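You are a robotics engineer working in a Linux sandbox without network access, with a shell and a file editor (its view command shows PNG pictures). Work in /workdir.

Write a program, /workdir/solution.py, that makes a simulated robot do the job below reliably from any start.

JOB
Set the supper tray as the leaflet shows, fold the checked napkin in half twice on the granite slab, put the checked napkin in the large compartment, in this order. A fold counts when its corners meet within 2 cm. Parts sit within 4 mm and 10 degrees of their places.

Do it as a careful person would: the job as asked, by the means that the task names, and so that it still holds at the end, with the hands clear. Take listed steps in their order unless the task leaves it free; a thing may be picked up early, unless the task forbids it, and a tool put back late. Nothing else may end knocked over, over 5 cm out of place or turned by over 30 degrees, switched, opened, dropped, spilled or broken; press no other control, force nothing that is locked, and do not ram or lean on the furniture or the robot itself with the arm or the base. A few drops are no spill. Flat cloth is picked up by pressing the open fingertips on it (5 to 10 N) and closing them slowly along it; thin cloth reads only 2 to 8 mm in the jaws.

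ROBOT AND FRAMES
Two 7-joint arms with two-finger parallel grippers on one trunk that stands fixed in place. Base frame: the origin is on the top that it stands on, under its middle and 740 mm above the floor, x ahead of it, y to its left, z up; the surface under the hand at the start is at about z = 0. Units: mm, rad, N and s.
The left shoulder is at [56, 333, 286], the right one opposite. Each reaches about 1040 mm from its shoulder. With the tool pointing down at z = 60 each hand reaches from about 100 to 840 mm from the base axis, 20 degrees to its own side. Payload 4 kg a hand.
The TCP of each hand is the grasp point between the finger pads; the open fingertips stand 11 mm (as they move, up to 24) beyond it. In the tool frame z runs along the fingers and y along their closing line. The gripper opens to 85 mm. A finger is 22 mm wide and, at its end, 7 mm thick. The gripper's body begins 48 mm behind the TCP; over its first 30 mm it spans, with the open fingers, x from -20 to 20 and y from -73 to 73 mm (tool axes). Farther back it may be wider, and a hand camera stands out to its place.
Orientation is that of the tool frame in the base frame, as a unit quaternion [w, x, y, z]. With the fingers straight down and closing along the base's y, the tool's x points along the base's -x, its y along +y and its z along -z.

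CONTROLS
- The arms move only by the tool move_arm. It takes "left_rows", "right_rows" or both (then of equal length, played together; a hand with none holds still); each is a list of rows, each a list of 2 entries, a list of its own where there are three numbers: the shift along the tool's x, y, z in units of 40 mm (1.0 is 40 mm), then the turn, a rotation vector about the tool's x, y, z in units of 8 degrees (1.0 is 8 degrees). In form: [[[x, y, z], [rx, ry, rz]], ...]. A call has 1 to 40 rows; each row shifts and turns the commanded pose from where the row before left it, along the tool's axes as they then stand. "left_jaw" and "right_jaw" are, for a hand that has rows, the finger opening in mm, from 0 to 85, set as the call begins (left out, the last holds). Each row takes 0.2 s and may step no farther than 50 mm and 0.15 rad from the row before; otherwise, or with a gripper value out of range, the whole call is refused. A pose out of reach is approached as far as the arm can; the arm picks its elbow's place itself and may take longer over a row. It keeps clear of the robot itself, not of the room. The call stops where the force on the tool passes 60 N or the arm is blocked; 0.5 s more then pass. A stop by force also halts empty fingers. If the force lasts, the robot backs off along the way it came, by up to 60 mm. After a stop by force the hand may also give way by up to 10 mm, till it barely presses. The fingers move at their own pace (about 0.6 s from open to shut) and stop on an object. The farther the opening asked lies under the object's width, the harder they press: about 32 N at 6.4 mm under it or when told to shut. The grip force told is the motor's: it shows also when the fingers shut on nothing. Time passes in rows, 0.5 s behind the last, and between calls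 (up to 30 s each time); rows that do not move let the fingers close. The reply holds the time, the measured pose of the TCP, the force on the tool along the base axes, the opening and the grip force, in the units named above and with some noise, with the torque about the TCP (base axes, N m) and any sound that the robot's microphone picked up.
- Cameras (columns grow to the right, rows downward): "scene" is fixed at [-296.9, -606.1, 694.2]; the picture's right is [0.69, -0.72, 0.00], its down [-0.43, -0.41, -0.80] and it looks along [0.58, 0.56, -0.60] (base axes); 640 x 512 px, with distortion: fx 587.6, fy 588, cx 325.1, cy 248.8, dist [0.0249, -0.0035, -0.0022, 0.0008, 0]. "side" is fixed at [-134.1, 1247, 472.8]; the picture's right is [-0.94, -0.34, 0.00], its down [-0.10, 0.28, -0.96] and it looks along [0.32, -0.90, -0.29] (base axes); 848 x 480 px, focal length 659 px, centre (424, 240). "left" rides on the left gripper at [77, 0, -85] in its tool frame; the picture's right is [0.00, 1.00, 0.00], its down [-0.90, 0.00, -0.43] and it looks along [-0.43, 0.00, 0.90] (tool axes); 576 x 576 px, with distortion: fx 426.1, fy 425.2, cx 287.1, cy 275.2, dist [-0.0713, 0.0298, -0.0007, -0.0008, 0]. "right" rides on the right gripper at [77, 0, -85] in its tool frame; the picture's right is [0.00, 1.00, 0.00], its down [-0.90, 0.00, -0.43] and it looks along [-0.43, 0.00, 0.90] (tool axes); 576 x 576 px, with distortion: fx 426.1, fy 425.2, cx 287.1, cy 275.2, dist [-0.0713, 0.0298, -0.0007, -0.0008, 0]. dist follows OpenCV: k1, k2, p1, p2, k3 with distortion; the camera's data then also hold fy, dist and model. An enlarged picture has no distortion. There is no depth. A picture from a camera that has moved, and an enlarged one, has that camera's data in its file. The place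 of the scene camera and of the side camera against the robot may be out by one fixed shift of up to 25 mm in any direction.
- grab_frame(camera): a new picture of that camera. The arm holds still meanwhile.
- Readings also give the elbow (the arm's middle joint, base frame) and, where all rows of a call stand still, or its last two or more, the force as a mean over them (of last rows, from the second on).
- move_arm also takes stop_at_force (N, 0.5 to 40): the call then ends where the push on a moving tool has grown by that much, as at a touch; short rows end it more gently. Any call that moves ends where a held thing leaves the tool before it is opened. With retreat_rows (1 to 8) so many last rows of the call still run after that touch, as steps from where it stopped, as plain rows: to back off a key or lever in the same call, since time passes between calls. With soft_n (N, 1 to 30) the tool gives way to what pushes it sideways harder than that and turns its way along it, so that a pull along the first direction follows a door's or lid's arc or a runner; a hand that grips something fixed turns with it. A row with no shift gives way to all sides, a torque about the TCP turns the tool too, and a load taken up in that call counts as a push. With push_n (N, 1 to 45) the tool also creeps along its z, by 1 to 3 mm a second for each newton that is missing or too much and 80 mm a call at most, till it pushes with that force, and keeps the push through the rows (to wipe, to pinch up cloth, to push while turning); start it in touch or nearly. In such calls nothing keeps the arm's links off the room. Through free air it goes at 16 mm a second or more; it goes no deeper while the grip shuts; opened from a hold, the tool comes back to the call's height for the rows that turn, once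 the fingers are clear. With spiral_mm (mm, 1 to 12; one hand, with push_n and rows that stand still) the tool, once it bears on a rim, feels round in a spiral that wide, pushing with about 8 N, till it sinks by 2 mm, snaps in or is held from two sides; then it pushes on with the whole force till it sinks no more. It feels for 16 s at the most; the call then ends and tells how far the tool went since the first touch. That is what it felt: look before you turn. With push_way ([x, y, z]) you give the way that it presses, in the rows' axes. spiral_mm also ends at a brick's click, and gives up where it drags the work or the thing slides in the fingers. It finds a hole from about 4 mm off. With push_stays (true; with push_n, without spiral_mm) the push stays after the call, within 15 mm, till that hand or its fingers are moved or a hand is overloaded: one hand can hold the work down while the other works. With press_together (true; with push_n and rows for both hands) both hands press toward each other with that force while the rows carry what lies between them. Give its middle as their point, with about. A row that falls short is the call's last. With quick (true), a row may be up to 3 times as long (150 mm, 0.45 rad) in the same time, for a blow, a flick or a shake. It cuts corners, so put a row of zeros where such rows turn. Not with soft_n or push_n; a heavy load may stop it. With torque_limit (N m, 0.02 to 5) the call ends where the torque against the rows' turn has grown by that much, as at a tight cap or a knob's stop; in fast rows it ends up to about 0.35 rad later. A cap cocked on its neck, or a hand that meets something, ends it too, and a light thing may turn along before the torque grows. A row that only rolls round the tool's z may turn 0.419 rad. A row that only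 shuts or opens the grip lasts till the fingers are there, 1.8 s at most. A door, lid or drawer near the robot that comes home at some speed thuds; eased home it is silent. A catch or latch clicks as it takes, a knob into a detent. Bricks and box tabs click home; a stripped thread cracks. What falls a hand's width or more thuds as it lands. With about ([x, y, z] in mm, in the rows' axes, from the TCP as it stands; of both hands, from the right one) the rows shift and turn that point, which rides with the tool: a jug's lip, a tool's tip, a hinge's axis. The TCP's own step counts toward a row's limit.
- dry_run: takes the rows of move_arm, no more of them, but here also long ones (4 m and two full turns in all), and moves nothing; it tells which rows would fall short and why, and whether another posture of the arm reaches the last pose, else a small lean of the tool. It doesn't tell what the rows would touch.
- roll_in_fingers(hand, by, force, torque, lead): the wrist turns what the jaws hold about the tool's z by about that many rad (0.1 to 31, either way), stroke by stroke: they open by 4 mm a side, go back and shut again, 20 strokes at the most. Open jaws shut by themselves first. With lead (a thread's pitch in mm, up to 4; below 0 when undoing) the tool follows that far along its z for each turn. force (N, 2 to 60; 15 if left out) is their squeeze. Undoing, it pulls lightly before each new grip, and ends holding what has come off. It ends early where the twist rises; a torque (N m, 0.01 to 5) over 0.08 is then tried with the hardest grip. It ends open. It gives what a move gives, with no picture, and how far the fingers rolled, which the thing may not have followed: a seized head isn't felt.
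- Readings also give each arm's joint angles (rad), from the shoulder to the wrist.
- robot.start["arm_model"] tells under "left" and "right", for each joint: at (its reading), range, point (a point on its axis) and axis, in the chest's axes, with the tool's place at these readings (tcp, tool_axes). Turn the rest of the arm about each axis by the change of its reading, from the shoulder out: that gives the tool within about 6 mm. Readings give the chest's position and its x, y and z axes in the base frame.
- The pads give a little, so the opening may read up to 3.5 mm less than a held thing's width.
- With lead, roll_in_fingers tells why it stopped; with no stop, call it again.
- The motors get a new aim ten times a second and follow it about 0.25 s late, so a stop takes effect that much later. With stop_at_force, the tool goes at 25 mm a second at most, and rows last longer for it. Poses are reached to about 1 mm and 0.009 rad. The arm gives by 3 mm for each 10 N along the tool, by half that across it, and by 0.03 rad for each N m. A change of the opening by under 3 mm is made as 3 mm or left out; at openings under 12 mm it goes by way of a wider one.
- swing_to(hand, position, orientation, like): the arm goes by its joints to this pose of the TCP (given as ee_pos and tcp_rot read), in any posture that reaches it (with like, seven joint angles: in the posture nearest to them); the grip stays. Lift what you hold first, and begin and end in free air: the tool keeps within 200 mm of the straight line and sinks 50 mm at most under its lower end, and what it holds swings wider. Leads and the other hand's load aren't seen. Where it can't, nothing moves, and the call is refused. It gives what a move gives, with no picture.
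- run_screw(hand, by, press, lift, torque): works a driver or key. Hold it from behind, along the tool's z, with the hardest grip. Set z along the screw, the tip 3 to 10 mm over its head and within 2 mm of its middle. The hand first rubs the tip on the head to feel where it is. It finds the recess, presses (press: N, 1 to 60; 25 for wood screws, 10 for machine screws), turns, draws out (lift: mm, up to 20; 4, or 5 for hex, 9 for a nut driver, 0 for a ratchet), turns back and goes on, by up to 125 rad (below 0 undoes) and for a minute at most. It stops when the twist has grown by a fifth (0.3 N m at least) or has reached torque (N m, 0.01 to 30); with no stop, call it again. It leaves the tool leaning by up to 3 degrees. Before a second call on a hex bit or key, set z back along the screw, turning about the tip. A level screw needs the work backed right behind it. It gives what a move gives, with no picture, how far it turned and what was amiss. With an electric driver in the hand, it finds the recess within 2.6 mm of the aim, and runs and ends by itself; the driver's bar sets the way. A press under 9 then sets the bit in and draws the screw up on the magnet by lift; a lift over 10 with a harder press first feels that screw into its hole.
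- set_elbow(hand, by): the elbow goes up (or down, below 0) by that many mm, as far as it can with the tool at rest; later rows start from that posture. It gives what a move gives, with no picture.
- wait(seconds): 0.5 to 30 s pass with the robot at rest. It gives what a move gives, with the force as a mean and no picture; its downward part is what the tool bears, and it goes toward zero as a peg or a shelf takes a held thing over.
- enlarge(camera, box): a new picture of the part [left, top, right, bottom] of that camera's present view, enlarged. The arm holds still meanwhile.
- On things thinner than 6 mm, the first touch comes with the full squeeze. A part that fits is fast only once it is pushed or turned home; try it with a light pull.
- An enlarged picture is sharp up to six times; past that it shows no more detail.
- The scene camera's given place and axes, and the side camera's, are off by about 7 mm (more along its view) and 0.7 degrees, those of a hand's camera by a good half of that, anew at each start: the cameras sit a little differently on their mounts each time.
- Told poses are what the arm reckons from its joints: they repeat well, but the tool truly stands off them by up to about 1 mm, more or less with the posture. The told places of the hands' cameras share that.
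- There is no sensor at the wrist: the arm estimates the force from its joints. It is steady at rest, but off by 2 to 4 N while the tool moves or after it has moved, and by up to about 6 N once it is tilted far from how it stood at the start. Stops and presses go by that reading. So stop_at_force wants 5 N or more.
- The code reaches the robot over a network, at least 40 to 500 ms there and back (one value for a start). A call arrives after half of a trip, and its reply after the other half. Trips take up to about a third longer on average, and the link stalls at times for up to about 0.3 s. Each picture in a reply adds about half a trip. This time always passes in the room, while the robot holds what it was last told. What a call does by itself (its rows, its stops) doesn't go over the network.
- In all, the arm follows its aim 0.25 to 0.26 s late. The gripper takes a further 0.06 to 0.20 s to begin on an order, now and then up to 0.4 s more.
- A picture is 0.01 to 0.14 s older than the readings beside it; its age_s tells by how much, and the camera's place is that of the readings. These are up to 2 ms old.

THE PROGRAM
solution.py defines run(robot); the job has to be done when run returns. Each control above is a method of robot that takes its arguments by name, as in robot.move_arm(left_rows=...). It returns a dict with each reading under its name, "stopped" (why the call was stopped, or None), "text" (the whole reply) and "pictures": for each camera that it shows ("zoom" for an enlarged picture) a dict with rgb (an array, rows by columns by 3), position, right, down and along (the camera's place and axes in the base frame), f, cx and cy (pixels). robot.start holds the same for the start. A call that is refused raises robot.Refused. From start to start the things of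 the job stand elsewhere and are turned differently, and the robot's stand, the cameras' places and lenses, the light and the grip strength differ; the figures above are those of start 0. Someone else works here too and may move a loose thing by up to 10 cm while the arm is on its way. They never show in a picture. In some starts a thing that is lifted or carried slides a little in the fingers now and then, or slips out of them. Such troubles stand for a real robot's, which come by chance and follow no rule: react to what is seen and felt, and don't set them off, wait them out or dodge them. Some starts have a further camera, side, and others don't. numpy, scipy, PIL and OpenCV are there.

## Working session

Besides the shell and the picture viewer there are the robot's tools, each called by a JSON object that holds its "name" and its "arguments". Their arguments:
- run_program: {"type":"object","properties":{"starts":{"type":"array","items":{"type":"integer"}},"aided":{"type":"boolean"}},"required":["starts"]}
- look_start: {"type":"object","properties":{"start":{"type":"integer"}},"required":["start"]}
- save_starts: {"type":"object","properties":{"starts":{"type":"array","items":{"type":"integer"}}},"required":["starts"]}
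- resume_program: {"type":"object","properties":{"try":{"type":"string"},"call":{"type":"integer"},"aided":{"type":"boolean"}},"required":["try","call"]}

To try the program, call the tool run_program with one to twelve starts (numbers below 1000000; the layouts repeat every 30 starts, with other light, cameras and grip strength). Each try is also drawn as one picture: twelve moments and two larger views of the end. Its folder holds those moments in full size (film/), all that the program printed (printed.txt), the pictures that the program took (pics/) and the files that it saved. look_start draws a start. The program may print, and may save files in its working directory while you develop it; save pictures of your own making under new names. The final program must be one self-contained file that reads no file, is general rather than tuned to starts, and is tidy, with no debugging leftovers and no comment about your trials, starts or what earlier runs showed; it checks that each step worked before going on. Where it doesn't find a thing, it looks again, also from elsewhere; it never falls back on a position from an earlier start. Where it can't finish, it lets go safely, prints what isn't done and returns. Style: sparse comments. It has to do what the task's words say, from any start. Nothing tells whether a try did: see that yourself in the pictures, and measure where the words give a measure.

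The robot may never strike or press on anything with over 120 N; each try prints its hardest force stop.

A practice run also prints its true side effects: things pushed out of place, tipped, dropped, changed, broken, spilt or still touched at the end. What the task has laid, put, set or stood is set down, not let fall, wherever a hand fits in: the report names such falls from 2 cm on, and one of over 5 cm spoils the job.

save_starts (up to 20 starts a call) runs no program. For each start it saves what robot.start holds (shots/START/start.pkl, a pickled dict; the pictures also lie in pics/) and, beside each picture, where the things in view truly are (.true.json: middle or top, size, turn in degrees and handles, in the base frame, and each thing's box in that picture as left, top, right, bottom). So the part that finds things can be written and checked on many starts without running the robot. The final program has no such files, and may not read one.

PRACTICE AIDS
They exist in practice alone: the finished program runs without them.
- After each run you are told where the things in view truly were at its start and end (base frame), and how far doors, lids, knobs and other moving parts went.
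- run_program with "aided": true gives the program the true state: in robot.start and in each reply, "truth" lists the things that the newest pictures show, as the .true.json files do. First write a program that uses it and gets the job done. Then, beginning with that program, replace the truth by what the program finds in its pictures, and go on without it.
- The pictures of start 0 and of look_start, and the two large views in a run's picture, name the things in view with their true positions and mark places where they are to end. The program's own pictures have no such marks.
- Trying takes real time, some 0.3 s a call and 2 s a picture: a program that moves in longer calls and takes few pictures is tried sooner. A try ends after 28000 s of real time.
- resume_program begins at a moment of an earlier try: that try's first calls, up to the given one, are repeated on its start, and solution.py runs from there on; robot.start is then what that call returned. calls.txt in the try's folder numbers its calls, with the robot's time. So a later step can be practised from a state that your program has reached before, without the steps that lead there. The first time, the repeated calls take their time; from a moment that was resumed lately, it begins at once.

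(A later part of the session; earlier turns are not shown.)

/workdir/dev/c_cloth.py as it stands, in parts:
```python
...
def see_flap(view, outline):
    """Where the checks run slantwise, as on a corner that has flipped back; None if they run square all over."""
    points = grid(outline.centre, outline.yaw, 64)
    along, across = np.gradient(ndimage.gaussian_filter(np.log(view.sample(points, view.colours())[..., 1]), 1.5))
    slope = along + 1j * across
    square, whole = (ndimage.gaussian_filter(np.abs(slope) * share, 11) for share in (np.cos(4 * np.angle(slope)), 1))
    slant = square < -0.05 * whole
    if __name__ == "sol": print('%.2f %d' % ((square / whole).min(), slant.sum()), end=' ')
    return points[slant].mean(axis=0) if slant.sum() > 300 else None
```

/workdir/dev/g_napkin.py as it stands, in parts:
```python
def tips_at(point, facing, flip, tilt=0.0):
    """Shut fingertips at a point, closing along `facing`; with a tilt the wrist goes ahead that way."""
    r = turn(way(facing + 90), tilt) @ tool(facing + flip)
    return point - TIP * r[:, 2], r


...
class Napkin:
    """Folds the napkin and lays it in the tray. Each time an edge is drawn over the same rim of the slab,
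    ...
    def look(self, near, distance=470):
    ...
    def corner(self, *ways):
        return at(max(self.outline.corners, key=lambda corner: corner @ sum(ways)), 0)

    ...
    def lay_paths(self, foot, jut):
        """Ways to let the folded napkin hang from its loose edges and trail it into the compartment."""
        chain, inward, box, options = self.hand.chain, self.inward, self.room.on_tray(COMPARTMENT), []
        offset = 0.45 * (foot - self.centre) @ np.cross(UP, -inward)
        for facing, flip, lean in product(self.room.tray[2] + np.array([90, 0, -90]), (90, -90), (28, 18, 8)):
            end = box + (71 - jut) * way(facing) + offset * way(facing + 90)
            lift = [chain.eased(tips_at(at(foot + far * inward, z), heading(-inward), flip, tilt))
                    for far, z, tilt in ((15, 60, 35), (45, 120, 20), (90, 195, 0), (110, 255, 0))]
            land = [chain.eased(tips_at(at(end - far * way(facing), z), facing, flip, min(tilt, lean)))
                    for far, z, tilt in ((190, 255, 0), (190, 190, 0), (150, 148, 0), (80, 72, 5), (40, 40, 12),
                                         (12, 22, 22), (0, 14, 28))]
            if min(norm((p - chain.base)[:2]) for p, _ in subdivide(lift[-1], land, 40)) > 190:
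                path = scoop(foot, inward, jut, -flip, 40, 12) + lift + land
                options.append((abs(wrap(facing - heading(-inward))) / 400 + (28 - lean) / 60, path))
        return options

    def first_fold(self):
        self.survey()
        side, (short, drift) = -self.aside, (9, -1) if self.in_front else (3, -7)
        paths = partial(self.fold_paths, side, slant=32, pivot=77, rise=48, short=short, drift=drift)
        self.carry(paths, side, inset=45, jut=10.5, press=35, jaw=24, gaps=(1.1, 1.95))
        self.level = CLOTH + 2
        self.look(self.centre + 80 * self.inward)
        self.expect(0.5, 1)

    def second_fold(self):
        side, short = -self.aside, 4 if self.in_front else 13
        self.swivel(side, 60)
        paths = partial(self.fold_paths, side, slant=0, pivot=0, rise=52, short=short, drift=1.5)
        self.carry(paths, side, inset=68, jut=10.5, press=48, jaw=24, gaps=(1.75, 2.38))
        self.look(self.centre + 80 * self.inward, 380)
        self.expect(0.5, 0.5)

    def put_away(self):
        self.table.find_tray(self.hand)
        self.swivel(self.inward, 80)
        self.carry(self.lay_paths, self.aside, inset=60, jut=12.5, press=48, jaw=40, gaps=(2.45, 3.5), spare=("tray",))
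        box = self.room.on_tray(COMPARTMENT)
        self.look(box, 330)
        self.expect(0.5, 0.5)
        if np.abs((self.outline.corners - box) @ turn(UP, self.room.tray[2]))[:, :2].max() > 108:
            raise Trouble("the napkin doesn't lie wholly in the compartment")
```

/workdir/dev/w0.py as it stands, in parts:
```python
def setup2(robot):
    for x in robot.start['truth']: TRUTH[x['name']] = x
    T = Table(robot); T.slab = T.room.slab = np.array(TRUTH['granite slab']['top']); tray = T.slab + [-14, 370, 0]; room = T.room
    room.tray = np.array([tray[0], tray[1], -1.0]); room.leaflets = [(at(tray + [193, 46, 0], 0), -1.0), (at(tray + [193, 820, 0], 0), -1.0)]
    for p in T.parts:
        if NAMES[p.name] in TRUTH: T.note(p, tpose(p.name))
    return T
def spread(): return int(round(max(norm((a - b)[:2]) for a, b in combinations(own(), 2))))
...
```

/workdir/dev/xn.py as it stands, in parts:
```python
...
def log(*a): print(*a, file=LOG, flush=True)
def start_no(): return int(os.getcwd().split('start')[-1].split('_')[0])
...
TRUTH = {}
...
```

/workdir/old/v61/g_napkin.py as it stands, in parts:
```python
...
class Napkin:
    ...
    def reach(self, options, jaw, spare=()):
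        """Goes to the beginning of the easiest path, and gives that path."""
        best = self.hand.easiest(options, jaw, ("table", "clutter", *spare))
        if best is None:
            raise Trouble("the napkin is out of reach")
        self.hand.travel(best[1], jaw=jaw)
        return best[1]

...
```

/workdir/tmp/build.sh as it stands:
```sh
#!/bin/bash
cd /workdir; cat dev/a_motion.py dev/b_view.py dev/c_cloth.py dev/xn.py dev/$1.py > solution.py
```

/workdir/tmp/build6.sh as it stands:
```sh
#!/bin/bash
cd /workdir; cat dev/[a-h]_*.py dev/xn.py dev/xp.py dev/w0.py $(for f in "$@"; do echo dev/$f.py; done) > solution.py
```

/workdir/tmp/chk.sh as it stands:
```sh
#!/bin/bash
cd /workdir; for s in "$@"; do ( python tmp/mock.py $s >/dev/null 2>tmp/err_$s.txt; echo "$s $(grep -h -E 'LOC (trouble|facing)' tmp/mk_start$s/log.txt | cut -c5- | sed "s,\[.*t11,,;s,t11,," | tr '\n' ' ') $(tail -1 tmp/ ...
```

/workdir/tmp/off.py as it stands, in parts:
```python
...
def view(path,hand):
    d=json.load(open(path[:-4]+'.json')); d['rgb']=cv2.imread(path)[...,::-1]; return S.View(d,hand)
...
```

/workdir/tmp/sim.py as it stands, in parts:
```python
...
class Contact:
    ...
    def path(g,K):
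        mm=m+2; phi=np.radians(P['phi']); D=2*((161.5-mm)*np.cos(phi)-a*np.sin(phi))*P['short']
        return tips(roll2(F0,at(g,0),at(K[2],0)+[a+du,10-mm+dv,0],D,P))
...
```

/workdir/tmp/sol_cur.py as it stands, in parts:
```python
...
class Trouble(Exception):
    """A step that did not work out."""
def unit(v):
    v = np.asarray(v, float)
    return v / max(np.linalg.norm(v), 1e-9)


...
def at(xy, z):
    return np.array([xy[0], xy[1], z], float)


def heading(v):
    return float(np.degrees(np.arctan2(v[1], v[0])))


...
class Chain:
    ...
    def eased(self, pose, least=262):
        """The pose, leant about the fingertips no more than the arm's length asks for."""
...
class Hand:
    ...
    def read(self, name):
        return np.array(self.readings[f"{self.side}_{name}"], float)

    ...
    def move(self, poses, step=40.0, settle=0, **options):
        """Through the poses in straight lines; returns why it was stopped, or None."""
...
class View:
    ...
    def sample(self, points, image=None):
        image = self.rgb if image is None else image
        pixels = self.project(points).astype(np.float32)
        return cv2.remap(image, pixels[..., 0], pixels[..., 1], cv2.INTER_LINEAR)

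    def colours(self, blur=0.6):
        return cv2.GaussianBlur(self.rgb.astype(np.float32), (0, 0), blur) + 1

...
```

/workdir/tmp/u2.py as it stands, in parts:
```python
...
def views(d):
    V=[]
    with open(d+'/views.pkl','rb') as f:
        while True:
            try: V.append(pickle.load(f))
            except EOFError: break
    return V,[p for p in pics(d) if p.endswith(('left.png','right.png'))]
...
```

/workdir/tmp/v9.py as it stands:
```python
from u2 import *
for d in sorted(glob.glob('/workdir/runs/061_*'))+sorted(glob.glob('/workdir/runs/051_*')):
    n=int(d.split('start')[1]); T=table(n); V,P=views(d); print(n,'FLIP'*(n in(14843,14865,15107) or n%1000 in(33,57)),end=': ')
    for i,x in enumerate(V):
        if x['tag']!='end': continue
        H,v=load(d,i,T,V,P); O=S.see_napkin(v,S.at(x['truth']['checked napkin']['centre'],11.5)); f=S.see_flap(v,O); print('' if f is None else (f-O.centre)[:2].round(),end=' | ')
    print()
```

```bash
cd /workdir; python tmp/tagm.py 061 3 440 end 14843 14865 15107; cat dev/xn.py | head -70
```

```text
import os, time, pickle
from itertools import combinations
np.set_printoptions(precision=1, suppress=True, linewidth=200)
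LOG = open('log.txt', 'a')
def log(*a): print(*a, file=LOG, flush=True)
def start_no(): return int(os.getcwd().split('start')[-1].split('_')[0])
_call = Hand.call
TRUTH = {}
def _logged(self, control, **k):
    t = time.time()
    r = _call(self, control, **k); h = self.side
    for x in r.get('truth', []): TRUTH[x['name']] = x
    if h+'_ee_pos' in r:
        known = ('_ee_pos','_tcp_rot','_ft_force','_torque','_finger_gap','_grasp_force','_joint angles','_elbow','chest','time','joints allow','mean force','stops so far')
        extra = [l[:200] for l in r['text'].split('\n') if not any(x in l.split(':')[0] for x in known)]
        log('%.1f' % r['time'], control, h, {a: (len(v) if 'rows' in a and not isinstance(v, int) else v) for a, v in k.items() if a not in ('hand','position','orientation','like')}, '->', r[h+'_ee_pos'], 'F', r[h+'_ft_force'], 'T', r[h+'_torque'], 'gap', r[h+'_finger_gap'], r[h+'_grasp_force'], 'q', np.round(r[h+'_joint angles'], 2).tolist(), extra or '', 'real %.1f' % (time.time()-t))
    return r
Hand.call = _logged
def zoom_at(H, cam, P, size):
    c = H.robot.start['pictures'].get(cam)
    if c is None:
        f = sorted(__import__('glob').glob('/workdir/runs/*_start%d/pics/000_%s.json' % (start_no(), cam)))[0]; c = __import__('json').load(open(f)); c['rgb'] = cv2.imread(f[:-4] + 'png')
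    d = np.array(P, float) - c['position']; z = d @ c['along']
    u, v = c['cx'] + c['f']*(d @ c['right'])/z, c['cy'] + c['f']*(d @ c['down'])/z
    h, w = c['rgb'].shape[:2]; a = min(w/2, size/2*c['f']/z); b = a*h/w
    u = np.clip(u, a, w-a); v = np.clip(v, b, h-b)
    return H.call('enlarge', camera=cam, box=[int(x) for x in (u-a, v-b, u+a, v+b)])['pictures']['zoom']
def own(): return np.array(TRUTH['checked napkin']['own_corners'])
def setup(robot, sides=('right',)):
    for x in robot.start['truth']: TRUTH[x['name']] = x
    slab = np.array(TRUTH['granite slab']['top']); tray = slab + [-14, 370, 0]
    room = Room(); room.tray = np.array([tray[0], tray[1], -1.0]); room.leaflets = [(at(np.array(TRUTH['leaflet']['centre']) - [96, -2, 0], 0), -1.0, 212) if 'leaflet' in TRUTH else (at(tray + [193, 46, 0], 0), -1.0, 232), (at(tray + [193, 820, 0], 0), -1.0, 235)]
    for n, r, h in (('soup cup', 42, 68), ('soup cup cover', 42, 34), ('salt pot', 17, 54), ('pepper pot', 17, 54), ('relish dish', 26, 32)):
        if n in TRUTH: room.posts[n] = [(TRUTH[n]['centre'][:2], r, h)]
    rd = dict(robot.start); hands = {s: Hand(robot, rd, room, s) for s in ('left', 'right')}
    L = hands['left']; L.travel([L.cartesian([118, 420, 350, 0, 0, 0])])
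    H = hands['right']; b = heading(H.chain.base - tray)
    views = [H.look_at(at(tray, 12), 440, [b + o + d for d in (0, -20, 20, -40, 40)], raise_by=6) for o in (-80, 0, 80)]
    room.tray, H.mount, q = fit_tray(views, room.tray, H.mount, True)
    log('calibrated', room.tray, H.mount.round(2).tolist(), q)
    pickle.dump(H.mount, open('mount.pkl', 'wb'))
    return hands, slab
def look_cloth(H, near, dist, tag, z=9.5):
    V = H.look_at(at(near, z), dist, [89, 179, 269, 359]); O = see_napkin(V, at(near, z))
    log('PIC', tag, 'size', O.size, 'whole', O.whole)
    return O
class Fr:
    def __init__(s, K1, u, v, order): s.K1, s.u, s.v, s.order = at(K1, 0), u, v, list(order)
    def P(s, a, b): return s.K1 + a*s.u + b*s.v
    def n(s, f): return np.sin(np.radians(f))*s.u + np.cos(np.radians(f))*s.v
    def hd(s, f): return heading(s.n(f))
    def note(s, tag):
        t = TRUTH['checked napkin']; c = own()[s.order]
        L = np.array([[round((k - s.K1) @ s.u), round((k - s.K1) @ s.v), k[2]] for k in c]).astype(int)
        log('LOC', tag, L.tolist(), 'top', int(t['top_z']), t['lies_open'], (L[0]-L[2])[:2].tolist(), (L[1]-L[3])[:2].tolist(), 'sp', int(max(norm(a-b) for a, b in combinations(c, 2)))); return c
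def track5(pts, flip, z0):
    out = []
    for p, h, hd, t, *r in pts:
        R = turn(np.cross(UP, way(hd)), t) @ turn(way(hd), r[0] if r else 0) @ tool(hd + flip)
        out.append((at(p, z0 + h) - TIP*R[:, 2], R))
    return out
def rollpath(F, g, end, D, phi1, h, k, last, tilt, t0=0, tend=30, roll=0, rise=45, hend=12, hd0=0):
    D0 = norm(at(end - g, 0)); f0 = np.degrees(np.arctan2((end-g) @ F.u, (end-g) @ F.v))
    pts = [(g, 0, F.hd(hd0), t0, roll), (g + 0.3*rise*F.n(0), 0.6*rise, F.hd(hd0*0.7 + k*phi1*0.3), t0 + (tilt-t0)*0.6, roll*0.6), (g + 0.9*rise*F.n(phi1/2), rise, F.hd(hd0*0.3 + k*phi1*0.7), tilt, roll*0.3), (g + D*F.n(phi1), 30 + (h-20), F.hd(k*phi1), tilt)]
    for s in np.linspace(0, 1, 7)[1:]:
        f = phi1 + (f0-phi1)*s
        pts.append((g + (D + (D0-D)*s)*F.n(f), h if s < 0.9 else hend, F.hd(k*phi1*(1-s) + last*s), min(tilt, tend + 45*(1-s))))
    return pts
def pinch(H, pose, jaw, force=7, lift=0.0):
```

View /workdir/tmp/m1.png

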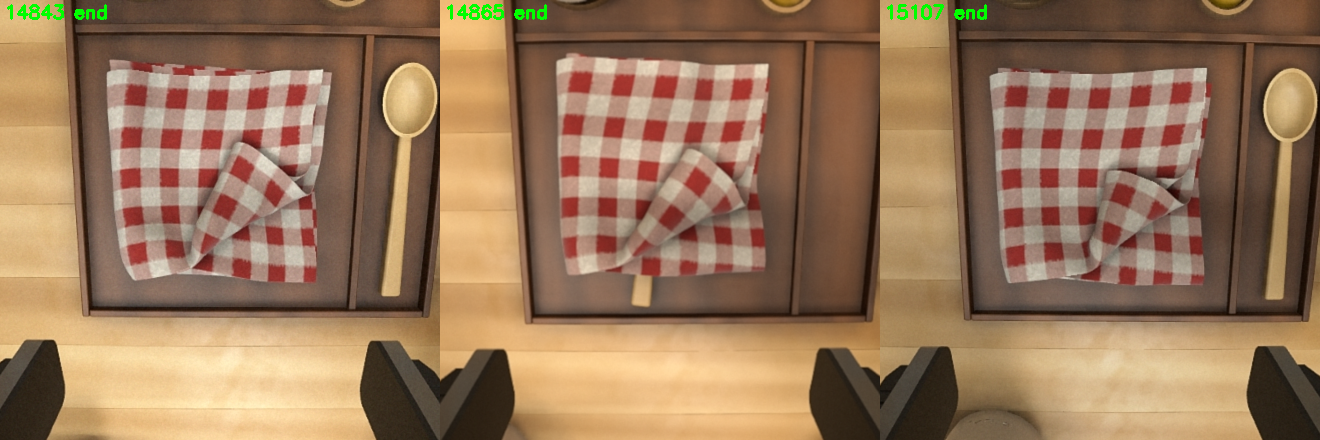

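```bash
cd /workdir; grep -h "LOC end" runs/061_*/log.txt runs/060_*/log.txt | cut -c1-150; python - <<'E'
import sys; sys.path.insert(0,'/workdir/tmp')
from u2 import *
for n in (14843,14865,15107,14769):
    V,P=views('/workdir/runs/061_start%d'%n)
    t=[v for v in V if v['tag']=='end'][-1]['truth']['checked napkin']; print({k:v for k,v in t.items() if k!='boxes'})
E
```

```text
LOC end [3, -6] [5, -15] [10, -3] sp 16 t39 {'off': [-15, -1], 'ext': 94, 'size': [158, 159]}
LOC end [7, -12] [10, -16] [18, -9] sp 20 t32 {'off': [-16, -2], 'ext': 105, 'size': [155, 159]}
LOC end [-7, -2] [2, -2] [6, -7] sp 14 t38 {'off': [6, 0], 'ext': 86, 'size': [159, 158]}
LOC end [3, -4] [-2, -10] [2, -10] sp 10 t48 {'off': [12, 1], 'ext': 95, 'size': [155, 160]}
LOC end [3, -4] [-2, -10] [5, -6] sp 10 t28 {'off': [10, 1], 'ext': 92, 'size': [159, 159]}
LOC end [-5, -8] [-4, -11] [2, -10] sp 12 t26 {'off': [13, -4], 'ext': 91, 'size': [156, 158]}
LOC end [0, -6] [-4, -9] [-1, -16] sp 16 t29 {'off': [7, 2], 'ext': 93, 'size': [157, 160]}
LOC end [5, -13] [2, -14] [16, -9] sp 18 t60 {'off': [-15, 0], 'ext': 96, 'size': [152, 161]}
LOC end [3, -6] [-1, -16] [6, -7] sp 16 t30 {'off': [-14, -2], 'ext': 104, 'size': [154, 160]}
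LOC end [-1, -5] [-4, -9] [1, -18] sp 18 t28 {'off': [6, -1], 'ext': 87, 'size': [158, 159]}
LOC end [2, -8] [4, -9] [16, -3] sp 16 t28 {'off': [-12, 0], 'ext': 105, 'size': [160, 162]}
LOC end [1, -5] [-4, -11] [1, -11] sp 12 t37 {'off': [6, 1], 'ext': 85, 'size': [161, 159]}
{'name': 'checked napkin', 'centre': [308.0, -119.0, 12.0], 'corners': [[219.0, -197.0, 9.0], [377.0, -204.0, 11.0], [386.0, -44.0, 18.0], [226.0, -56.0, 17.0]], 'top_z': 38.0, 'own_corners': [[379.0, -197.0, 14.0], [377.0, -204.0, 11.0], [377.0, -195.0, 8.0], [372.0, -191.0, 7.0]], 'lies_open': 0.27}
{'name': 'checked napkin', 'centre': [314.0, 162.0, 17.0], 'corners': [[234.0, 83.0, 7.0], [387.0, 82.0, 9.0], [390.0, 235.0, 16.0], [235.0, 233.0, 23.0]], 'top_z': 48.0, 'own_corners': [[387.0, 82.0, 9.0], [383.0, 85.0, 8.0], [377.0, 80.0, 8.0], [377.0, 84.0, 7.0]], 'lies_open': 0.26}
{'name': 'checked napkin', 'centre': [307.0, 233.0, 11.0], 'corners': [[220.0, 151.0, 7.0], [385.0, 153.0, 8.0], [385.0, 307.0, 11.0], [225.0, 303.0, 15.0]], 'top_z': 37.0, 'own_corners': [[385.0, 153.0, 8.0], [380.0, 154.0, 8.0], [374.0, 149.0, 8.0], [374.0, 154.0, 7.0]], 'lies_open': 0.27}
{'name': 'checked napkin', 'centre': [287.0, -405.0, 13.0], 'corners': [[226.0, -495.0, 8.0], [374.0, -471.0, 10.0], [364.0, -342.0, 31.0], [209.0, -326.0, 7.0]], 'top_z': 39.0, 'own_corners': [[226.0, -495.0, 8.0], [224.0, -486.0, 8.0], [221.0, -480.0, 9.0], [231.0, -483.0, 7.0]], 'lies_open': 0.26}
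```

```bash
cd /workdir; python - <<'E'
import re
p='dev/c_cloth.py'; s=open(p).read()
s=s.replace('''    if __name__ == "sol": print('%.2f %d' % ((square / whole).min(), slant.sum()), end=' ')\n''','')
s=s.replace("slant = square < -0.05 * whole","slant = square < -0.03 * whole").replace("slant.sum() > 300","slant.sum() > 150")
open(p,'w').write(s)
p='dev/g_napkin.py'; s=open(p).read()
s=s.replace("scoop(foot, inward, jut, -flip, 40, 12)","scoop(foot, inward, jut, -flip, 40, 17)").replace("4 if self.in_front else 13","4 if self.in_front else 10")
s=s.replace('''    def first_fold(self):''','''    def smooth(self, near, distance):
        """Looks at the folded napkin, and brushes over any corner that has flipped back."""
        for height in (14, 12.5, 11, None):
            self.look(near, distance)
            flap = see_flap(self.view, self.outline)
            if flap is None:
                return
            if height is None:
                raise Trouble("a corner of the napkin stays flipped back")
            out = unit(self.corner(flap - self.outline.centre) - at(flap, 0))
            marks = (-62, 60), (-62, height), (10, height), (40, 22), (75, 28), (75, 70)
            options = [(0, [self.hand.chain.eased(tips_at(at(flap + far * out, z), heading(out), flip))
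                            for far, z in marks]) for flip in (0, 180)]
            self.hand.move(self.hand.reach(options, 24, ("tray",))[1:], step=12)

    def first_fold(self):''')
s=s.replace('''        self.look(box, 330)
''','''        self.smooth(box, 330)
''')
open(p,'w').write(s)
E
cat > dev/w7.py <<'E'

PROVOKE = (start_no() // 30) % 2
_scoop = scoop
def scoop(foot, inward, jut=10, flip=90, jaw=24, deep=4): return _scoop(foot, inward, jut, flip, jaw, 10 if PROVOKE and deep > 10 else deep)
_fp = Napkin.fold_paths
def _fp2(N, *a, **k):
    if PROVOKE and k['short'] == 10: k['short'] = 14
    return _fp(N, *a, **k)
Napkin.fold_paths = _fp2
_sf = see_flap
def see_flap(view, outline):
    r = _sf(view, outline); log('LOC flap', None if r is None else (r - outline.centre)[:2].round(), 'sp', spread(), 't%d' % TRUTH['checked napkin']['top_z']); return r
def run(robot):
    T = setup2(robot); N = Napkin(T); log('LOC variant', start_no() % 30, 'PROVOKE' * PROVOKE)
    try: N.first_fold(); N.second_fold(); N.put_away()
    except Trouble as e: log('LOC trouble', e)
E
bash tmp/build6.sh w1 w7; cd tmp; python v9.py; cd ..; bash tmp/chk.sh 0 13; python -c "
L=[23,0,11,15,18,19,21,2,8,13,20,7]
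print([15120+30*i+l for i,l in enumerate(L)])"
```

```text
14769 :  | 
14802 :  | 
14843 FLIP: [-17. -21.] | 
14865 FLIP: [-17. -14.] | 
14890 :  | 
14930 :  | 
14947 :  | 
14984 :  | 
15022 :  | 
15048 :  | 
15086 :  | 
15107 FLIP: [-11. -50.] | 
12960 :  |  |  |  | 
12961 :  |  |  |  | 
12963 :  |  |  |  | 
12992 :  |  |  |  | 
12994 :  |  |  |  | 
12996 :  |  |  |  | 
13025 :  |  |  | 
13029 :  |  |  |  | 
13033 FLIP: [-10. -36.] | [-15. -18.] | [-18. -19.] | [-18. -21.] | 
13057 FLIP: [-23. -19.] | [-35. -17.] | [-30. -22.] | [-38. -37.] | 
13062 :  |  | 
13073 :  |  |  |  | 
13 facing -91    slope = along + 1j * across
0 facing -91    slope = along + 1j * across
[15143, 15150, 15191, 15225, 15258, 15289, 15321, 15332, 15368, 15403, 15440, 15457]
```

```bash
cd /workdir; python - <<'E'
p='dev/c_cloth.py'; s=open(p).read()
s=s.replace("    along, across = np.gradient(ndimage.gaussian_filter(np.log(view.sample(points, view.colours())[..., 1]), 1.5))\n","    along, across = np.gradient(ndimage.gaussian_filter(np.log(view.sample(points)[..., 1] + 2.0), 1.7))\n")
open(p,'w').write(s)
p='dev/g_napkin.py'; s=open(p).read()
s=s.replace('''            out = unit(self.corner(flap - self.outline.centre) - at(flap, 0))
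            marks = (-62, 60), (-62, height), (10, height), (40, 22), (75, 28), (75, 70)
            options = [(0, [self.hand.chain.eased(tips_at(at(flap + far * out, z), heading(out), flip))
''','''            out = unit(self.corner(flap - self.outline.centre) - self.centre)
            marks = (-25, 60), (-25, height), (45, height), (75, 22), (112, 28), (112, 70)
            options = [(0, [self.hand.chain.eased(tips_at(at(self.centre + far * out, z), heading(out), flip))
''').replace('self.hand.reach(options, 24, ("tray",))','self.hand.reach(options, 28, ("tray",))')
open(p,'w').write(s)
E
bash tmp/build6.sh w1 w7; cd tmp; python v9.py | grep -E "FLIP|\["
```

```text
14843 FLIP: [-17. -21.] | 
14865 FLIP: [-17. -14.] | 
15107 FLIP: [-11. -50.] | 
13033 FLIP: [-10. -36.] | [-15. -17.] | [-18. -19.] | [-19. -20.] | 
13057 FLIP: [-24. -18.] | [-35. -17.] | [-31. -22.] | [-38. -36.] | 
```

{"name": "run_program", "arguments": {"starts": [15143,15150,15191,15225,15258,15289,15321,15332,15368,15403,15440,15457], "aided": true}}

```text
start 15143: the program ran to its end; ended at 204 s after 81 calls; force stops 0; side effects: none; picture: runs/062_start15143/film.png
truly, at the start (base frame, mm): soup cup middle [100.0, 68.0, 34.0], turned -82.0 degrees; soup cup cover middle [263.0, 34.0, 17.0], turned -61.0 degrees; salt pot middle [514.0, 137.0, 27.0], turned 87.0 degrees; pepper pot middle [450.0, 173.0, 27.0], turned 61.0 degrees; relish dish middle [419.0, 83.0, 16.0], turned -73.0 degrees; beech soup spoon middle [273.0, 144.0, 7.0], turned -67.0 degrees; checked napkin middle [371.0, -524.0, 8.0], its own corners [[209.0, -352.0, 9.0], [202.0, -675.0, 9.0], [525.0, -689.0, 9.0], [532.0, -365.0, 9.0]], 100% lying open; granite slab top [371.0,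 -523.0, 8.0], turned -91.0 degrees; large compartment top [301.0, -122.0, 6.0], turned -91.0 degrees; supper tray middle [357.0, -152.0, 9.0], turned -91.0 degrees; leaflet middle [646.0, -107.0, 133.0], turned -91.0 degrees
truly, at the end (base frame, mm): soup cup middle [100.0, 68.0, 34.0], turned -82.0 degrees; soup cup cover middle [263.0, 34.0, 17.0], turned -61.0 degrees; salt pot middle [514.0, 137.0, 27.0], turned 87.0 degrees; pepper pot middle [450.0, 173.0, 27.0], turned 61.0 degrees; relish dish middle [419.0, 83.0, 16.0], turned -73.0 degrees; beech soup spoon middle [273.0, 144.0, 7.0], turned -67.0 degrees; checked napkin middle [289.0, -127.0, 10.0], its own corners [[370.0, -205.0, 9.0], [368.0, -205.0, 7.0], [369.0, -199.0, 7.0], [367.0, -187.0, 7.0]], 27% lying open; granite slab top [371.0, -523.0, 8.0], turned -91.0 degrees; large compartment top [301.0, -122.0, 6.0], turned -91.0 degrees; supper tray middle [357.0, -153.0, 9.0], turned -91.0 degrees; leaflet middle [646.0, -107.0, 133.0], turned -91.0 degrees

start 15150: the program ran to its end; ended at 208 s after 86 calls; force stops 0; side effects: none; picture: runs/062_start15150/film.png
truly, at the start (base frame, mm): soup cup middle [277.0, 378.0, 34.0], turned -109.0 degrees; soup cup cover middle [344.0, 318.0, 17.0], turned -93.0 degrees; salt pot middle [447.0, 454.0, 27.0], turned 125.0 degrees; pepper pot middle [530.0, 531.0, 27.0], turned -140.0 degrees; relish dish middle [460.0, 334.0, 16.0], turned -91.0 degrees; beech soup spoon middle [193.0, 418.0, 7.0], turned -59.0 degrees; checked napkin middle [371.0, -241.0, 8.0], its own corners [[209.0, -69.0, 9.0], [202.0, -392.0, 9.0], [525.0, -406.0, 9.0], [532.0, -82.0, 9.0]], 100% lying open; granite slab top [371.0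, -240.0, 8.0], turned -91.0 degrees; large compartment top [301.0, 161.0, 6.0], turned -91.0 degrees; leaflet middle [646.0, 176.0, 133.0], turned -91.0 degrees; empanada middle [422.0, 624.0, 23.0], turned -88.0 degrees; supper tray middle [357.0, 130.0, 9.0], turned -91.0 degrees; empanada middle [340.0, 626.0, 23.0], turned -97.0 degrees; walnut board middle [340.0, 626.0, 6.0], turned -91.0 degrees; empanada middle [258.0, 627.0, 23.0], turned -86.0 degrees
truly, at the end (base frame, mm): soup cup middle [277.0, 378.0, 34.0], turned -109.0 degrees; soup cup cover middle [344.0, 318.0, 17.0], turned -93.0 degrees; salt pot middle [447.0, 454.0, 27.0], turned 125.0 degrees; pepper pot middle [530.0, 531.0, 27.0], turned -140.0 degrees; relish dish middle [460.0, 334.0, 16.0], turned -91.0 degrees; beech soup spoon middle [193.0, 418.0, 7.0], turned -59.0 degrees; checked napkin middle [273.0, 135.0, 14.0], its own corners [[333.0, 58.0, 7.0], [357.0, 68.0, 7.0], [370.0, 88.0, 7.0], [363.0, 95.0, 7.0]], 28% lying open; granite slab top [371.0, -240.0, 8.0], turned -91.0 degrees; large compartment top [301.0, 161.0, 6.0], turned -91.0 degrees; supper tray middle [357.0, 130.0, 9.0], turned -91.0 degrees; leaflet middle [646.0, 176.0, 133.0], turned -91.0 degrees

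start 15191: the program ran to its end; ended at 178 s after 78 calls; force stops 0; side effects: none; picture: runs/062_start15191/film.png
truly, at the start (base frame, mm): soup cup middle [253.0, 339.0, 34.0], turned -119.0 degrees; soup cup cover middle [339.0, 319.0, 17.0], turned -109.0 degrees; salt pot middle [505.0, 434.0, 27.0], turned -8.0 degrees; pepper pot middle [489.0, 507.0, 27.0], turned -145.0 degrees; relish dish middle [418.0, 375.0, 16.0], turned -66.0 degrees; beech soup spoon middle [153.0, 444.0, 7.0], turned -118.0 degrees; checked napkin middle [371.0, -241.0, 8.0], its own corners [[209.0, -69.0, 9.0], [202.0, -392.0, 9.0], [525.0, -406.0, 9.0], [532.0, -82.0, 9.0]], 100% lying open; granite slab top [371.0, -240.0, 8.0], turned -91.0 degrees; large compartment top [301.0, 161.0, 6.0], turned -91.0 degrees; leaflet middle [646.0, 176.0, 133.0], turned -91.0 degrees; supper tray middle [357.0, 130.0, 9.0], turned -91.0 degrees; empanada middle [422.0, 624.0, 23.0], turned -88.0 degrees; empanada middle [340.0, 626.0, 23.0], turned -97.0 degrees; walnut board middle [340.0, 626.0, 6.0], turned -91.0 degrees
truly, at the end (base frame, mm): soup cup middle [253.0, 339.0, 34.0], turned -119.0 degrees; soup cup cover middle [339.0, 319.0, 17.0], turned -109.0 degrees; salt pot middle [505.0, 434.0, 27.0], turned -8.0 degrees; pepper pot middle [489.0, 507.0, 27.0], turned -145.0 degrees; relish dish middle [418.0, 375.0, 16.0], turned -66.0 degrees; beech soup spoon middle [153.0, 444.0, 7.0], turned -118.0 degrees; checked napkin middle [293.0, 160.0, 9.0], its own corners [[372.0, 78.0, 9.0], [367.0, 76.0, 8.0], [364.0, 81.0, 8.0], [362.0, 87.0, 7.0]], 28% lying open; granite slab top [371.0, -240.0, 8.0], turned -91.0 degrees; large compartment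 top [301.0, 161.0, 6.0], turned -91.0 degrees; supper tray middle [357.0, 130.0, 9.0], turned -91.0 degrees; leaflet middle [646.0, 176.0, 133.0], turned -91.0 degrees

start 15225: the program ran to its end; ended at 199 s after 87 calls; force stops 0; side effects: none; picture: runs/062_start15225/film.png
truly, at the start (base frame, mm): soup cup middle [212.0, 354.0, 34.0], turned -113.0 degrees; soup cup cover middle [351.0, 317.0, 17.0], turned -88.0 degrees; salt pot middle [479.0, 436.0, 27.0], turned 11.0 degrees; pepper pot middle [508.0, 508.0, 27.0], turned -35.0 degrees; relish dish middle [418.0, 386.0, 16.0], turned -73.0 degrees; beech soup spoon middle [293.0, 458.0, 7.0], turned -82.0 degrees; checked napkin middle [371.0, -241.0, 8.0], its own corners [[209.0, -69.0, 9.0], [202.0, -392.0, 9.0], [525.0, -406.0, 9.0], [532.0, -82.0, 9.0]], 100% lying open; granite slab top [371.0, -240.0, 8.0], turned -91.0 degrees; large compartment top [301.0, 161.0, 6.0], turned -91.0 degrees; supper tray middle [357.0, 130.0, 9.0], turned -91.0 degrees; leaflet middle [646.0, 176.0, 133.0], turned -91.0 degrees; empanada middle [422.0, 624.0, 23.0], turned -88.0 degrees; empanada middle [340.0, 626.0, 23.0], turned -97.0 degrees; walnut board middle [340.0, 626.0, 6.0], turned -91.0 degrees
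truly, at the end (base frame, mm): soup cup middle [212.0, 354.0, 34.0], turned -113.0 degrees; soup cup cover middle [351.0, 317.0, 17.0], turned -88.0 degrees; salt pot middle [479.0, 436.0, 27.0], turned 11.0 degrees; pepper pot middle [508.0, 508.0, 27.0], turned -35.0 degrees; relish dish middle [418.0, 386.0, 16.0], turned -73.0 degrees; beech soup spoon middle [293.0, 458.0, 7.0], turned -82.0 degrees; checked napkin middle [295.0, 160.0, 10.0], its own corners [[372.0, 78.0, 9.0], [367.0, 77.0, 8.0], [368.0, 80.0, 8.0], [367.0, 87.0, 7.0]], 28% lying open; granite slab top [371.0, -240.0, 8.0], turned -91.0 degrees; large compartment top [301.0, 161.0, 6.0], turned -91.0 degrees; supper tray middle [357.0, 130.0, 9.0], turned -91.0 degrees; leaflet middle [646.0, 176.0, 133.0], turned -91.0 degrees

start 15258: the program ran to its end; ended at 209 s after 84 calls; force stops 0; side effects: none; picture: runs/062_start15258/film.png
truly, at the start (base frame, mm): soup cup middle [207.0, 328.0, 34.0], turned -82.0 degrees; soup cup cover middle [355.0, 345.0, 17.0], turned -91.0 degrees; salt pot middle [494.0, 542.0, 27.0], turned 135.0 degrees; pepper pot middle [522.0, 461.0, 27.0], turned -80.0 degrees; relish dish middle [453.0, 375.0, 16.0], turned -82.0 degrees; beech soup spoon middle [167.0, 442.0, 7.0], turned -54.0 degrees; checked napkin middle [371.0, -241.0, 8.0], its own corners [[209.0, -69.0, 9.0], [202.0, -392.0, 9.0], [525.0, -406.0, 9.0], [532.0, -82.0, 9.0]], 100% lying open; granite slab top [371.0, -240.0, 8.0], turned -91.0 degrees; large compartment top [301.0, 161.0, 6.0], turned -91.0 degrees; supper tray middle [357.0, 130.0, 9.0], turned -91.0 degrees; leaflet middle [646.0, 176.0, 133.0], turned -91.0 degrees; empanada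 middle [422.0, 624.0, 23.0], turned -88.0 degrees; empanada middle [340.0, 626.0, 23.0], turned -97.0 degrees; walnut board middle [340.0, 626.0, 6.0], turned -91.0 degrees; empanada middle [258.0, 627.0, 23.0], turned -86.0 degrees
truly, at the end (base frame, mm): soup cup middle [207.0, 328.0, 34.0], turned -82.0 degrees; soup cup cover middle [355.0, 345.0, 17.0], turned -91.0 degrees; salt pot middle [494.0, 542.0, 27.0], turned 135.0 degrees; pepper pot middle [522.0, 461.0, 27.0], turned -80.0 degrees; relish dish middle [453.0, 375.0, 16.0], turned -82.0 degrees; beech soup spoon middle [167.0, 442.0, 7.0], turned -54.0 degrees; checked napkin middle [269.0, 125.0, 16.0], its own corners [[338.0, 59.0, 7.0], [345.0, 77.0, 9.0], [361.0, 74.0, 8.0], [360.0, 79.0, 7.0]], 24% lying open; granite slab top [371.0, -240.0, 8.0], turned -91.0 degrees; large compartment top [301.0, 161.0, 6.0], turned -91.0 degrees; supper tray middle [357.0, 130.0, 9.0], turned -91.0 degrees; leaflet middle [646.0, 176.0, 133.0], turned -91.0 degrees

start 15289: the program ran to its end; ended at 196 s after 85 calls; force stops 0; side effects: none; picture: runs/062_start15289/film.png
truly, at the start (base frame, mm): soup cup middle [265.0, 306.0, 34.0], turned -99.0 degrees; soup cup cover middle [392.0, 340.0, 17.0], turned -91.0 degrees; salt pot middle [441.0, 474.0, 27.0], turned -101.0 degrees; pepper pot middle [472.0, 413.0, 27.0], turned -62.0 degrees; relish dish middle [568.0, 502.0, 16.0], turned -129.0 degrees; beech soup spoon middle [224.0, 389.0, 7.0], turned -76.0 degrees; checked napkin middle [371.0, -241.0, 8.0], its own corners [[209.0, -69.0, 9.0], [202.0, -392.0, 9.0], [525.0, -406.0, 9.0], [532.0, -82.0, 9.0]], 100% lying open; granite slab top [371.0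, -240.0, 8.0], turned -91.0 degrees; large compartment top [301.0, 161.0, 6.0], turned -91.0 degrees; leaflet middle [646.0, 176.0, 133.0], turned -92.0 degrees; empanada middle [422.0, 624.0, 23.0], turned -88.0 degrees; supper tray middle [357.0, 130.0, 9.0], turned -91.0 degrees; empanada middle [340.0, 626.0, 23.0], turned -97.0 degrees; walnut board middle [340.0, 626.0, 6.0], turned -91.0 degrees; empanada middle [258.0, 627.0, 23.0], turned -86.0 degrees
truly, at the end (base frame, mm): soup cup middle [265.0, 306.0, 34.0], turned -99.0 degrees; soup cup cover middle [392.0, 340.0, 17.0], turned -91.0 degrees; salt pot middle [441.0, 474.0, 27.0], turned -101.0 degrees; pepper pot middle [472.0, 413.0, 27.0], turned -62.0 degrees; relish dish middle [568.0, 502.0, 16.0], turned -129.0 degrees; beech soup spoon middle [224.0, 389.0, 7.0], turned -76.0 degrees; checked napkin middle [303.0, 162.0, 14.0], its own corners [[384.0, 89.0, 8.0], [378.0, 87.0, 7.0], [375.0, 84.0, 7.0], [302.0, 141.0, 7.0]], 25% lying open; granite slab top [371.0, -240.0, 8.0], turned -91.0 degrees; large compartment top [301.0, 161.0, 6.0], turned -91.0 degrees; supper tray middle [357.0, 130.0, 9.0], turned -91.0 degrees; leaflet middle [646.0, 176.0, 133.0], turned -92.0 degrees

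start 15321: the program ran to its end; ended at 200 s after 85 calls; force stops 0; side effects: none; picture: runs/062_start15321/film.png
truly, at the start (base frame, mm): soup cup middle [158.0, 250.0, 34.0], turned -109.0 degrees; soup cup cover middle [325.0, 347.0, 17.0], turned -109.0 degrees; salt pot middle [472.0, 477.0, 27.0], turned 56.0 degrees; pepper pot middle [553.0, 477.0, 27.0], turned -88.0 degrees; relish dish middle [489.0, 398.0, 16.0], turned 42.0 degrees; beech soup spoon middle [310.0, 445.0, 7.0], turned -118.0 degrees; checked napkin middle [371.0, -241.0, 8.0], its own corners [[209.0, -69.0, 9.0], [202.0, -392.0, 9.0], [525.0, -406.0, 9.0], [532.0, -82.0, 9.0]], 100% lying open; granite slab top [371.0, -240.0, 8.0], turned -91.0 degrees; large compartment top [301.0, 161.0, 6.0], turned -91.0 degrees; leaflet middle [646.0, 176.0, 133.0], turned -91.0 degrees; supper tray middle [357.0, 130.0, 9.0], turned -91.0 degrees; empanada middle [422.0, 624.0, 23.0], turned -88.0 degrees; empanada middle [340.0, 626.0, 23.0], turned -97.0 degrees; walnut board middle [340.0, 626.0, 6.0], turned -91.0 degrees
truly, at the end (base frame, mm): soup cup middle [158.0, 250.0, 34.0], turned -109.0 degrees; soup cup cover middle [325.0, 347.0, 17.0], turned -109.0 degrees; salt pot middle [472.0, 477.0, 27.0], turned 56.0 degrees; pepper pot middle [553.0, 477.0, 27.0], turned -88.0 degrees; relish dish middle [489.0, 398.0, 16.0], turned 42.0 degrees; beech soup spoon middle [310.0, 445.0, 7.0], turned -118.0 degrees; checked napkin middle [307.0, 165.0, 10.0], its own corners [[392.0, 91.0, 9.0], [384.0, 87.0, 8.0], [382.0, 86.0, 7.0], [307.0, 148.0, 7.0]], 27% lying open; granite slab top [371.0, -240.0, 8.0], turned -91.0 degrees; large compartment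 top [301.0, 161.0, 6.0], turned -91.0 degrees; supper tray middle [357.0, 130.0, 9.0], turned -91.0 degrees; leaflet middle [646.0, 176.0, 133.0], turned -91.0 degrees

start 15332: the program ran to its end; ended at 220 s after 87 calls; force stops 0; side effects: none; picture: runs/062_start15332/film.png
truly, at the start (base frame, mm): soup cup middle [270.0, 428.0, 34.0], turned -118.0 degrees; soup cup cover middle [388.0, 401.0, 17.0], turned -88.0 degrees; salt pot middle [488.0, 572.0, 27.0], turned 119.0 degrees; pepper pot middle [584.0, 579.0, 27.0], turned -162.0 degrees; relish dish middle [500.0, 486.0, 16.0], turned -52.0 degrees; beech soup spoon middle [170.0, 454.0, 7.0], turned -52.0 degrees; checked napkin middle [371.0, -170.0, 8.0], its own corners [[209.0, 2.0, 9.0], [202.0, -322.0, 9.0], [525.0, -335.0, 9.0], [532.0, -12.0, 9.0]], 100% lying open; granite slab top [371.0, -169.0, 8.0], turned -91.0 degrees; large compartment top [301.0, 232.0, 6.0], turned -91.0 degrees; leaflet middle [646.0, 247.0, 133.0], turned -91.0 degrees; supper tray middle [357.0, 201.0, 9.0], turned -91.0 degrees; empanada middle [422.0, 695.0, 23.0], turned -88.0 degrees; empanada middle [340.0, 696.0, 23.0], turned -97.0 degrees; walnut board middle [340.0, 696.0, 6.0], turned -91.0 degrees; empanada middle [258.0, 698.0, 23.0], turned -86.0 degrees
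truly, at the end (base frame, mm): soup cup middle [270.0, 428.0, 34.0], turned -118.0 degrees; soup cup cover middle [388.0, 401.0, 17.0], turned -88.0 degrees; salt pot middle [488.0, 572.0, 27.0], turned 119.0 degrees; pepper pot middle [584.0, 579.0, 27.0], turned -162.0 degrees; relish dish middle [500.0, 486.0, 16.0], turned -52.0 degrees; beech soup spoon middle [170.0, 454.0, 7.0], turned -52.0 degrees; checked napkin middle [296.0, 234.0, 11.0], its own corners [[375.0, 155.0, 8.0], [367.0, 154.0, 8.0], [368.0, 153.0, 7.0], [358.0, 155.0, 7.0]], 27% lying open; granite slab top [371.0, -169.0, 8.0], turned -91.0 degrees; large compartment top [301.0, 232.0, 6.0], turned -91.0 degrees; supper tray middle [357.0, 201.0, 9.0], turned -91.0 degrees; leaflet middle [646.0, 247.0, 133.0], turned -91.0 degrees; empanada middle [258.0, 698.0, 23.0], turned -86.0 degrees

start 15368: the program ran to its end; ended at 196 s after 80 calls; force stops 0; side effects: none; picture: runs/062_start15368/film.png
truly, at the start (base frame, mm): soup cup middle [174.0, 412.0, 34.0], turned -91.0 degrees; soup cup cover middle [348.0, 394.0, 17.0], turned -99.0 degrees; salt pot middle [452.0, 499.0, 27.0], turned -144.0 degrees; pepper pot middle [536.0, 554.0, 27.0], turned -92.0 degrees; relish dish middle [460.0, 404.0, 16.0], turned -91.0 degrees; beech soup spoon middle [333.0, 525.0, 7.0], turned -67.0 degrees; checked napkin middle [371.0, -170.0, 8.0], its own corners [[209.0, 2.0, 9.0], [202.0, -322.0, 9.0], [525.0, -335.0, 9.0], [532.0, -12.0, 9.0]], 100% lying open; granite slab top [371.0, -169.0, 8.0], turned -91.0 degrees; large compartment top [301.0, 232.0, 6.0], turned -91.0 degrees; supper tray middle [357.0, 201.0, 9.0], turned -91.0 degrees; leaflet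 middle [646.0, 247.0, 133.0], turned -91.0 degrees; empanada middle [422.0, 695.0, 23.0], turned -88.0 degrees; empanada middle [340.0, 696.0, 23.0], turned -97.0 degrees; walnut board middle [340.0, 696.0, 6.0], turned -91.0 degrees; empanada middle [258.0, 698.0, 23.0], turned -86.0 degrees
truly, at the end (base frame, mm): soup cup middle [174.0, 412.0, 34.0], turned -91.0 degrees; soup cup cover middle [348.0, 394.0, 17.0], turned -99.0 degrees; salt pot middle [452.0, 499.0, 27.0], turned -144.0 degrees; pepper pot middle [536.0, 554.0, 27.0], turned -92.0 degrees; relish dish middle [460.0, 404.0, 16.0], turned -91.0 degrees; beech soup spoon middle [333.0, 525.0, 7.0], turned -67.0 degrees; checked napkin middle [292.0, 230.0, 10.0], its own corners [[367.0, 148.0, 10.0], [365.0, 145.0, 7.0], [367.0, 156.0, 7.0], [363.0, 161.0, 7.0]], 27% lying open; granite slab top [371.0, -169.0, 8.0], turned -91.0 degrees; large compartment top [301.0, 232.0, 6.0], turned -91.0 degrees; supper tray middle [357.0, 201.0, 9.0], turned -91.0 degrees; leaflet middle [646.0, 247.0, 133.0], turned -91.0 degrees; empanada middle [258.0, 698.0, 23.0], turned -86.0 degrees

start 15403: the program ran to its end; ended at 233 s after 101 calls; force stops 0; side effects: none; picture: runs/062_start15403/film.png
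truly, at the start (base frame, mm): soup cup middle [270.0, 349.0, 34.0], turned -82.0 degrees; soup cup cover middle [416.0, 380.0, 17.0], turned -92.0 degrees; salt pot middle [472.0, 497.0, 27.0], turned 49.0 degrees; pepper pot middle [510.0, 434.0, 27.0], turned -59.0 degrees; relish dish middle [536.0, 542.0, 16.0], turned -54.0 degrees; beech soup spoon middle [328.0, 483.0, 7.0], turned -88.0 degrees; checked napkin middle [407.0, -205.0, 8.0], its own corners [[244.0, -33.0, 9.0], [237.0, -357.0, 9.0], [560.0, -370.0, 9.0], [567.0, -47.0, 9.0]], 100% lying open; granite slab top [406.0, -205.0, 8.0], turned -91.0 degrees; large compartment top [336.0, 197.0, 6.0], turned -91.0 degrees; supper tray middle [392.0, 166.0, 9.0], turned -91.0 degrees; empanada middle [457.0, 660.0, 23.0], turned -88.0 degrees; empanada middle [375.0, 661.0, 23.0], turned -97.0 degrees; walnut board middle [375.0, 661.0, 6.0], turned -91.0 degrees; empanada middle [293.0, 662.0, 23.0], turned -86.0 degrees; leaflet middle [682.0, 233.0, 133.0], turned -91.0 degrees
truly, at the end (base frame, mm): soup cup middle [270.0, 349.0, 34.0], turned -82.0 degrees; soup cup cover middle [416.0, 380.0, 17.0], turned -92.0 degrees; salt pot middle [472.0, 497.0, 27.0], turned 49.0 degrees; pepper pot middle [510.0, 434.0, 27.0], turned -59.0 degrees; relish dish middle [536.0, 542.0, 16.0], turned -54.0 degrees; beech soup spoon middle [328.0, 483.0, 7.0], turned -88.0 degrees; checked napkin middle [343.0, 204.0, 14.0], its own corners [[426.0, 126.0, 7.0], [356.0, 182.0, 7.0], [324.0, 152.0, 7.0], [299.0, 178.0, 7.0]], 25% lying open; granite slab top [406.0, -205.0, 8.0], turned -91.0 degrees; large compartment top [336.0, 197.0, 6.0], turned -91.0 degrees; supper tray middle [392.0, 166.0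, 9.0], turned -91.0 degrees; leaflet middle [682.0, 233.0, 133.0], turned -91.0 degrees

start 15440: the program ran to its end; ended at 183 s after 80 calls; force stops 0; side effects: none; picture: runs/062_start15440/film.png
truly, at the start (base frame, mm): soup cup middle [174.0, 371.0, 34.0], turned -120.0 degrees; soup cup cover middle [350.0, 382.0, 17.0], turned -114.0 degrees; salt pot middle [532.0, 478.0, 27.0], turned -162.0 degrees; pepper pot middle [555.0, 573.0, 27.0], turned -180.0 degrees; relish dish middle [481.0, 415.0, 16.0], turned -60.0 degrees; beech soup spoon middle [251.0, 483.0, 7.0], turned -98.0 degrees; checked napkin middle [407.0, -205.0, 8.0], its own corners [[244.0, -33.0, 9.0], [237.0, -357.0, 9.0], [560.0, -370.0, 9.0], [567.0, -47.0, 9.0]], 100% lying open; granite slab top [406.0, -205.0, 8.0], turned -91.0 degrees; large compartment top [336.0, 197.0, 6.0], turned -91.0 degrees; supper tray middle [392.0, 166.0, 9.0], turned -91.0 degrees; empanada middle [457.0, 660.0, 23.0], turned -88.0 degrees; empanada middle [375.0, 661.0, 23.0], turned -97.0 degrees; walnut board middle [375.0, 661.0, 6.0], turned -91.0 degrees; leaflet middle [682.0, 211.0, 133.0], turned -91.0 degrees; empanada middle [293.0, 662.0, 23.0], turned -86.0 degrees; white pizza box inner wall middle [387.0, 799.0, 2.0], turned to 0.0 degrees (shut 90.0, open 0.0)
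truly, at the end (base frame, mm): soup cup middle [174.0, 371.0, 34.0], turned -120.0 degrees; soup cup cover middle [350.0, 382.0, 17.0], turned -114.0 degrees; salt pot middle [532.0, 478.0, 27.0], turned -162.0 degrees; pepper pot middle [555.0, 573.0, 27.0], turned -180.0 degrees; relish dish middle [481.0, 415.0, 16.0], turned -60.0 degrees; beech soup spoon middle [251.0, 483.0, 7.0], turned -98.0 degrees; checked napkin middle [342.0, 192.0, 9.0], its own corners [[422.0, 112.0, 8.0], [414.0, 112.0, 8.0], [413.0, 111.0, 8.0], [412.0, 117.0, 7.0]], 27% lying open; granite slab top [406.0, -205.0, 8.0], turned -91.0 degrees; large compartment top [336.0, 197.0, 6.0], turned -91.0 degrees; supper tray middle [392.0, 166.0, 9.0], turned -91.0 degrees; leaflet middle [682.0, 211.0, 133.0], turned -91.0 degrees
truly, parts that move: white pizza box inner wall turns from 90 (shut) to 0 (open) degrees: 0 at the start, 0 to 0 on the way, 0 at the end

start 15457: the program ran to its end; ended at 213 s after 82 calls; force stops 0; side effects: none; picture: runs/062_start15457/film.png
truly, at the start (base frame, mm): soup cup middle [195.0, 393.0, 34.0], turned -91.0 degrees; soup cup cover middle [359.0, 448.0, 17.0], turned -61.0 degrees; salt pot middle [471.0, 526.0, 27.0], turned -104.0 degrees; pepper pot middle [545.0, 609.0, 27.0], turned -119.0 degrees; relish dish middle [511.0, 457.0, 16.0], turned -95.0 degrees; beech soup spoon middle [264.0, 553.0, 7.0], turned -97.0 degrees; checked napkin middle [407.0, -135.0, 8.0], its own corners [[244.0, 37.0, 9.0], [237.0, -286.0, 9.0], [560.0, -300.0, 9.0], [567.0, 24.0, 9.0]], 100% lying open; granite slab top [406.0, -134.0, 8.0], turned -91.0 degrees; large compartment top [336.0, 267.0, 6.0], turned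 -91.0 degrees; supper tray middle [392.0, 236.0, 9.0], turned -91.0 degrees; leaflet middle [682.0, 282.0, 133.0], turned -91.0 degrees; empanada middle [457.0, 730.0, 23.0], turned -88.0 degrees; empanada middle [375.0, 732.0, 23.0], turned -97.0 degrees; walnut board middle [375.0, 732.0, 6.0], turned -91.0 degrees; empanada middle [293.0, 733.0, 23.0], turned -86.0 degrees
truly, at the end (base frame, mm): soup cup middle [195.0, 393.0, 34.0], turned -91.0 degrees; soup cup cover middle [359.0, 448.0, 17.0], turned -61.0 degrees; salt pot middle [471.0, 526.0, 27.0], turned -104.0 degrees; pepper pot middle [545.0, 609.0, 27.0], turned -119.0 degrees; relish dish middle [511.0, 457.0, 16.0], turned -95.0 degrees; beech soup spoon middle [264.0, 553.0, 7.0], turned -97.0 degrees; checked napkin middle [345.0, 271.0, 11.0], its own corners [[422.0, 193.0, 8.0], [421.0, 197.0, 7.0], [391.0, 191.0, 7.0], [333.0, 231.0, 7.0]], 27% lying open; granite slab top [406.0, -134.0, 8.0], turned -91.0 degrees; large compartment top [336.0, 267.0, 6.0], turned -91.0 degrees; supper tray middle [392.0, 236.0, 9.0], turned -91.0 degrees; leaflet middle [682.0, 282.0, 133.0], turned -91.0 degrees
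```

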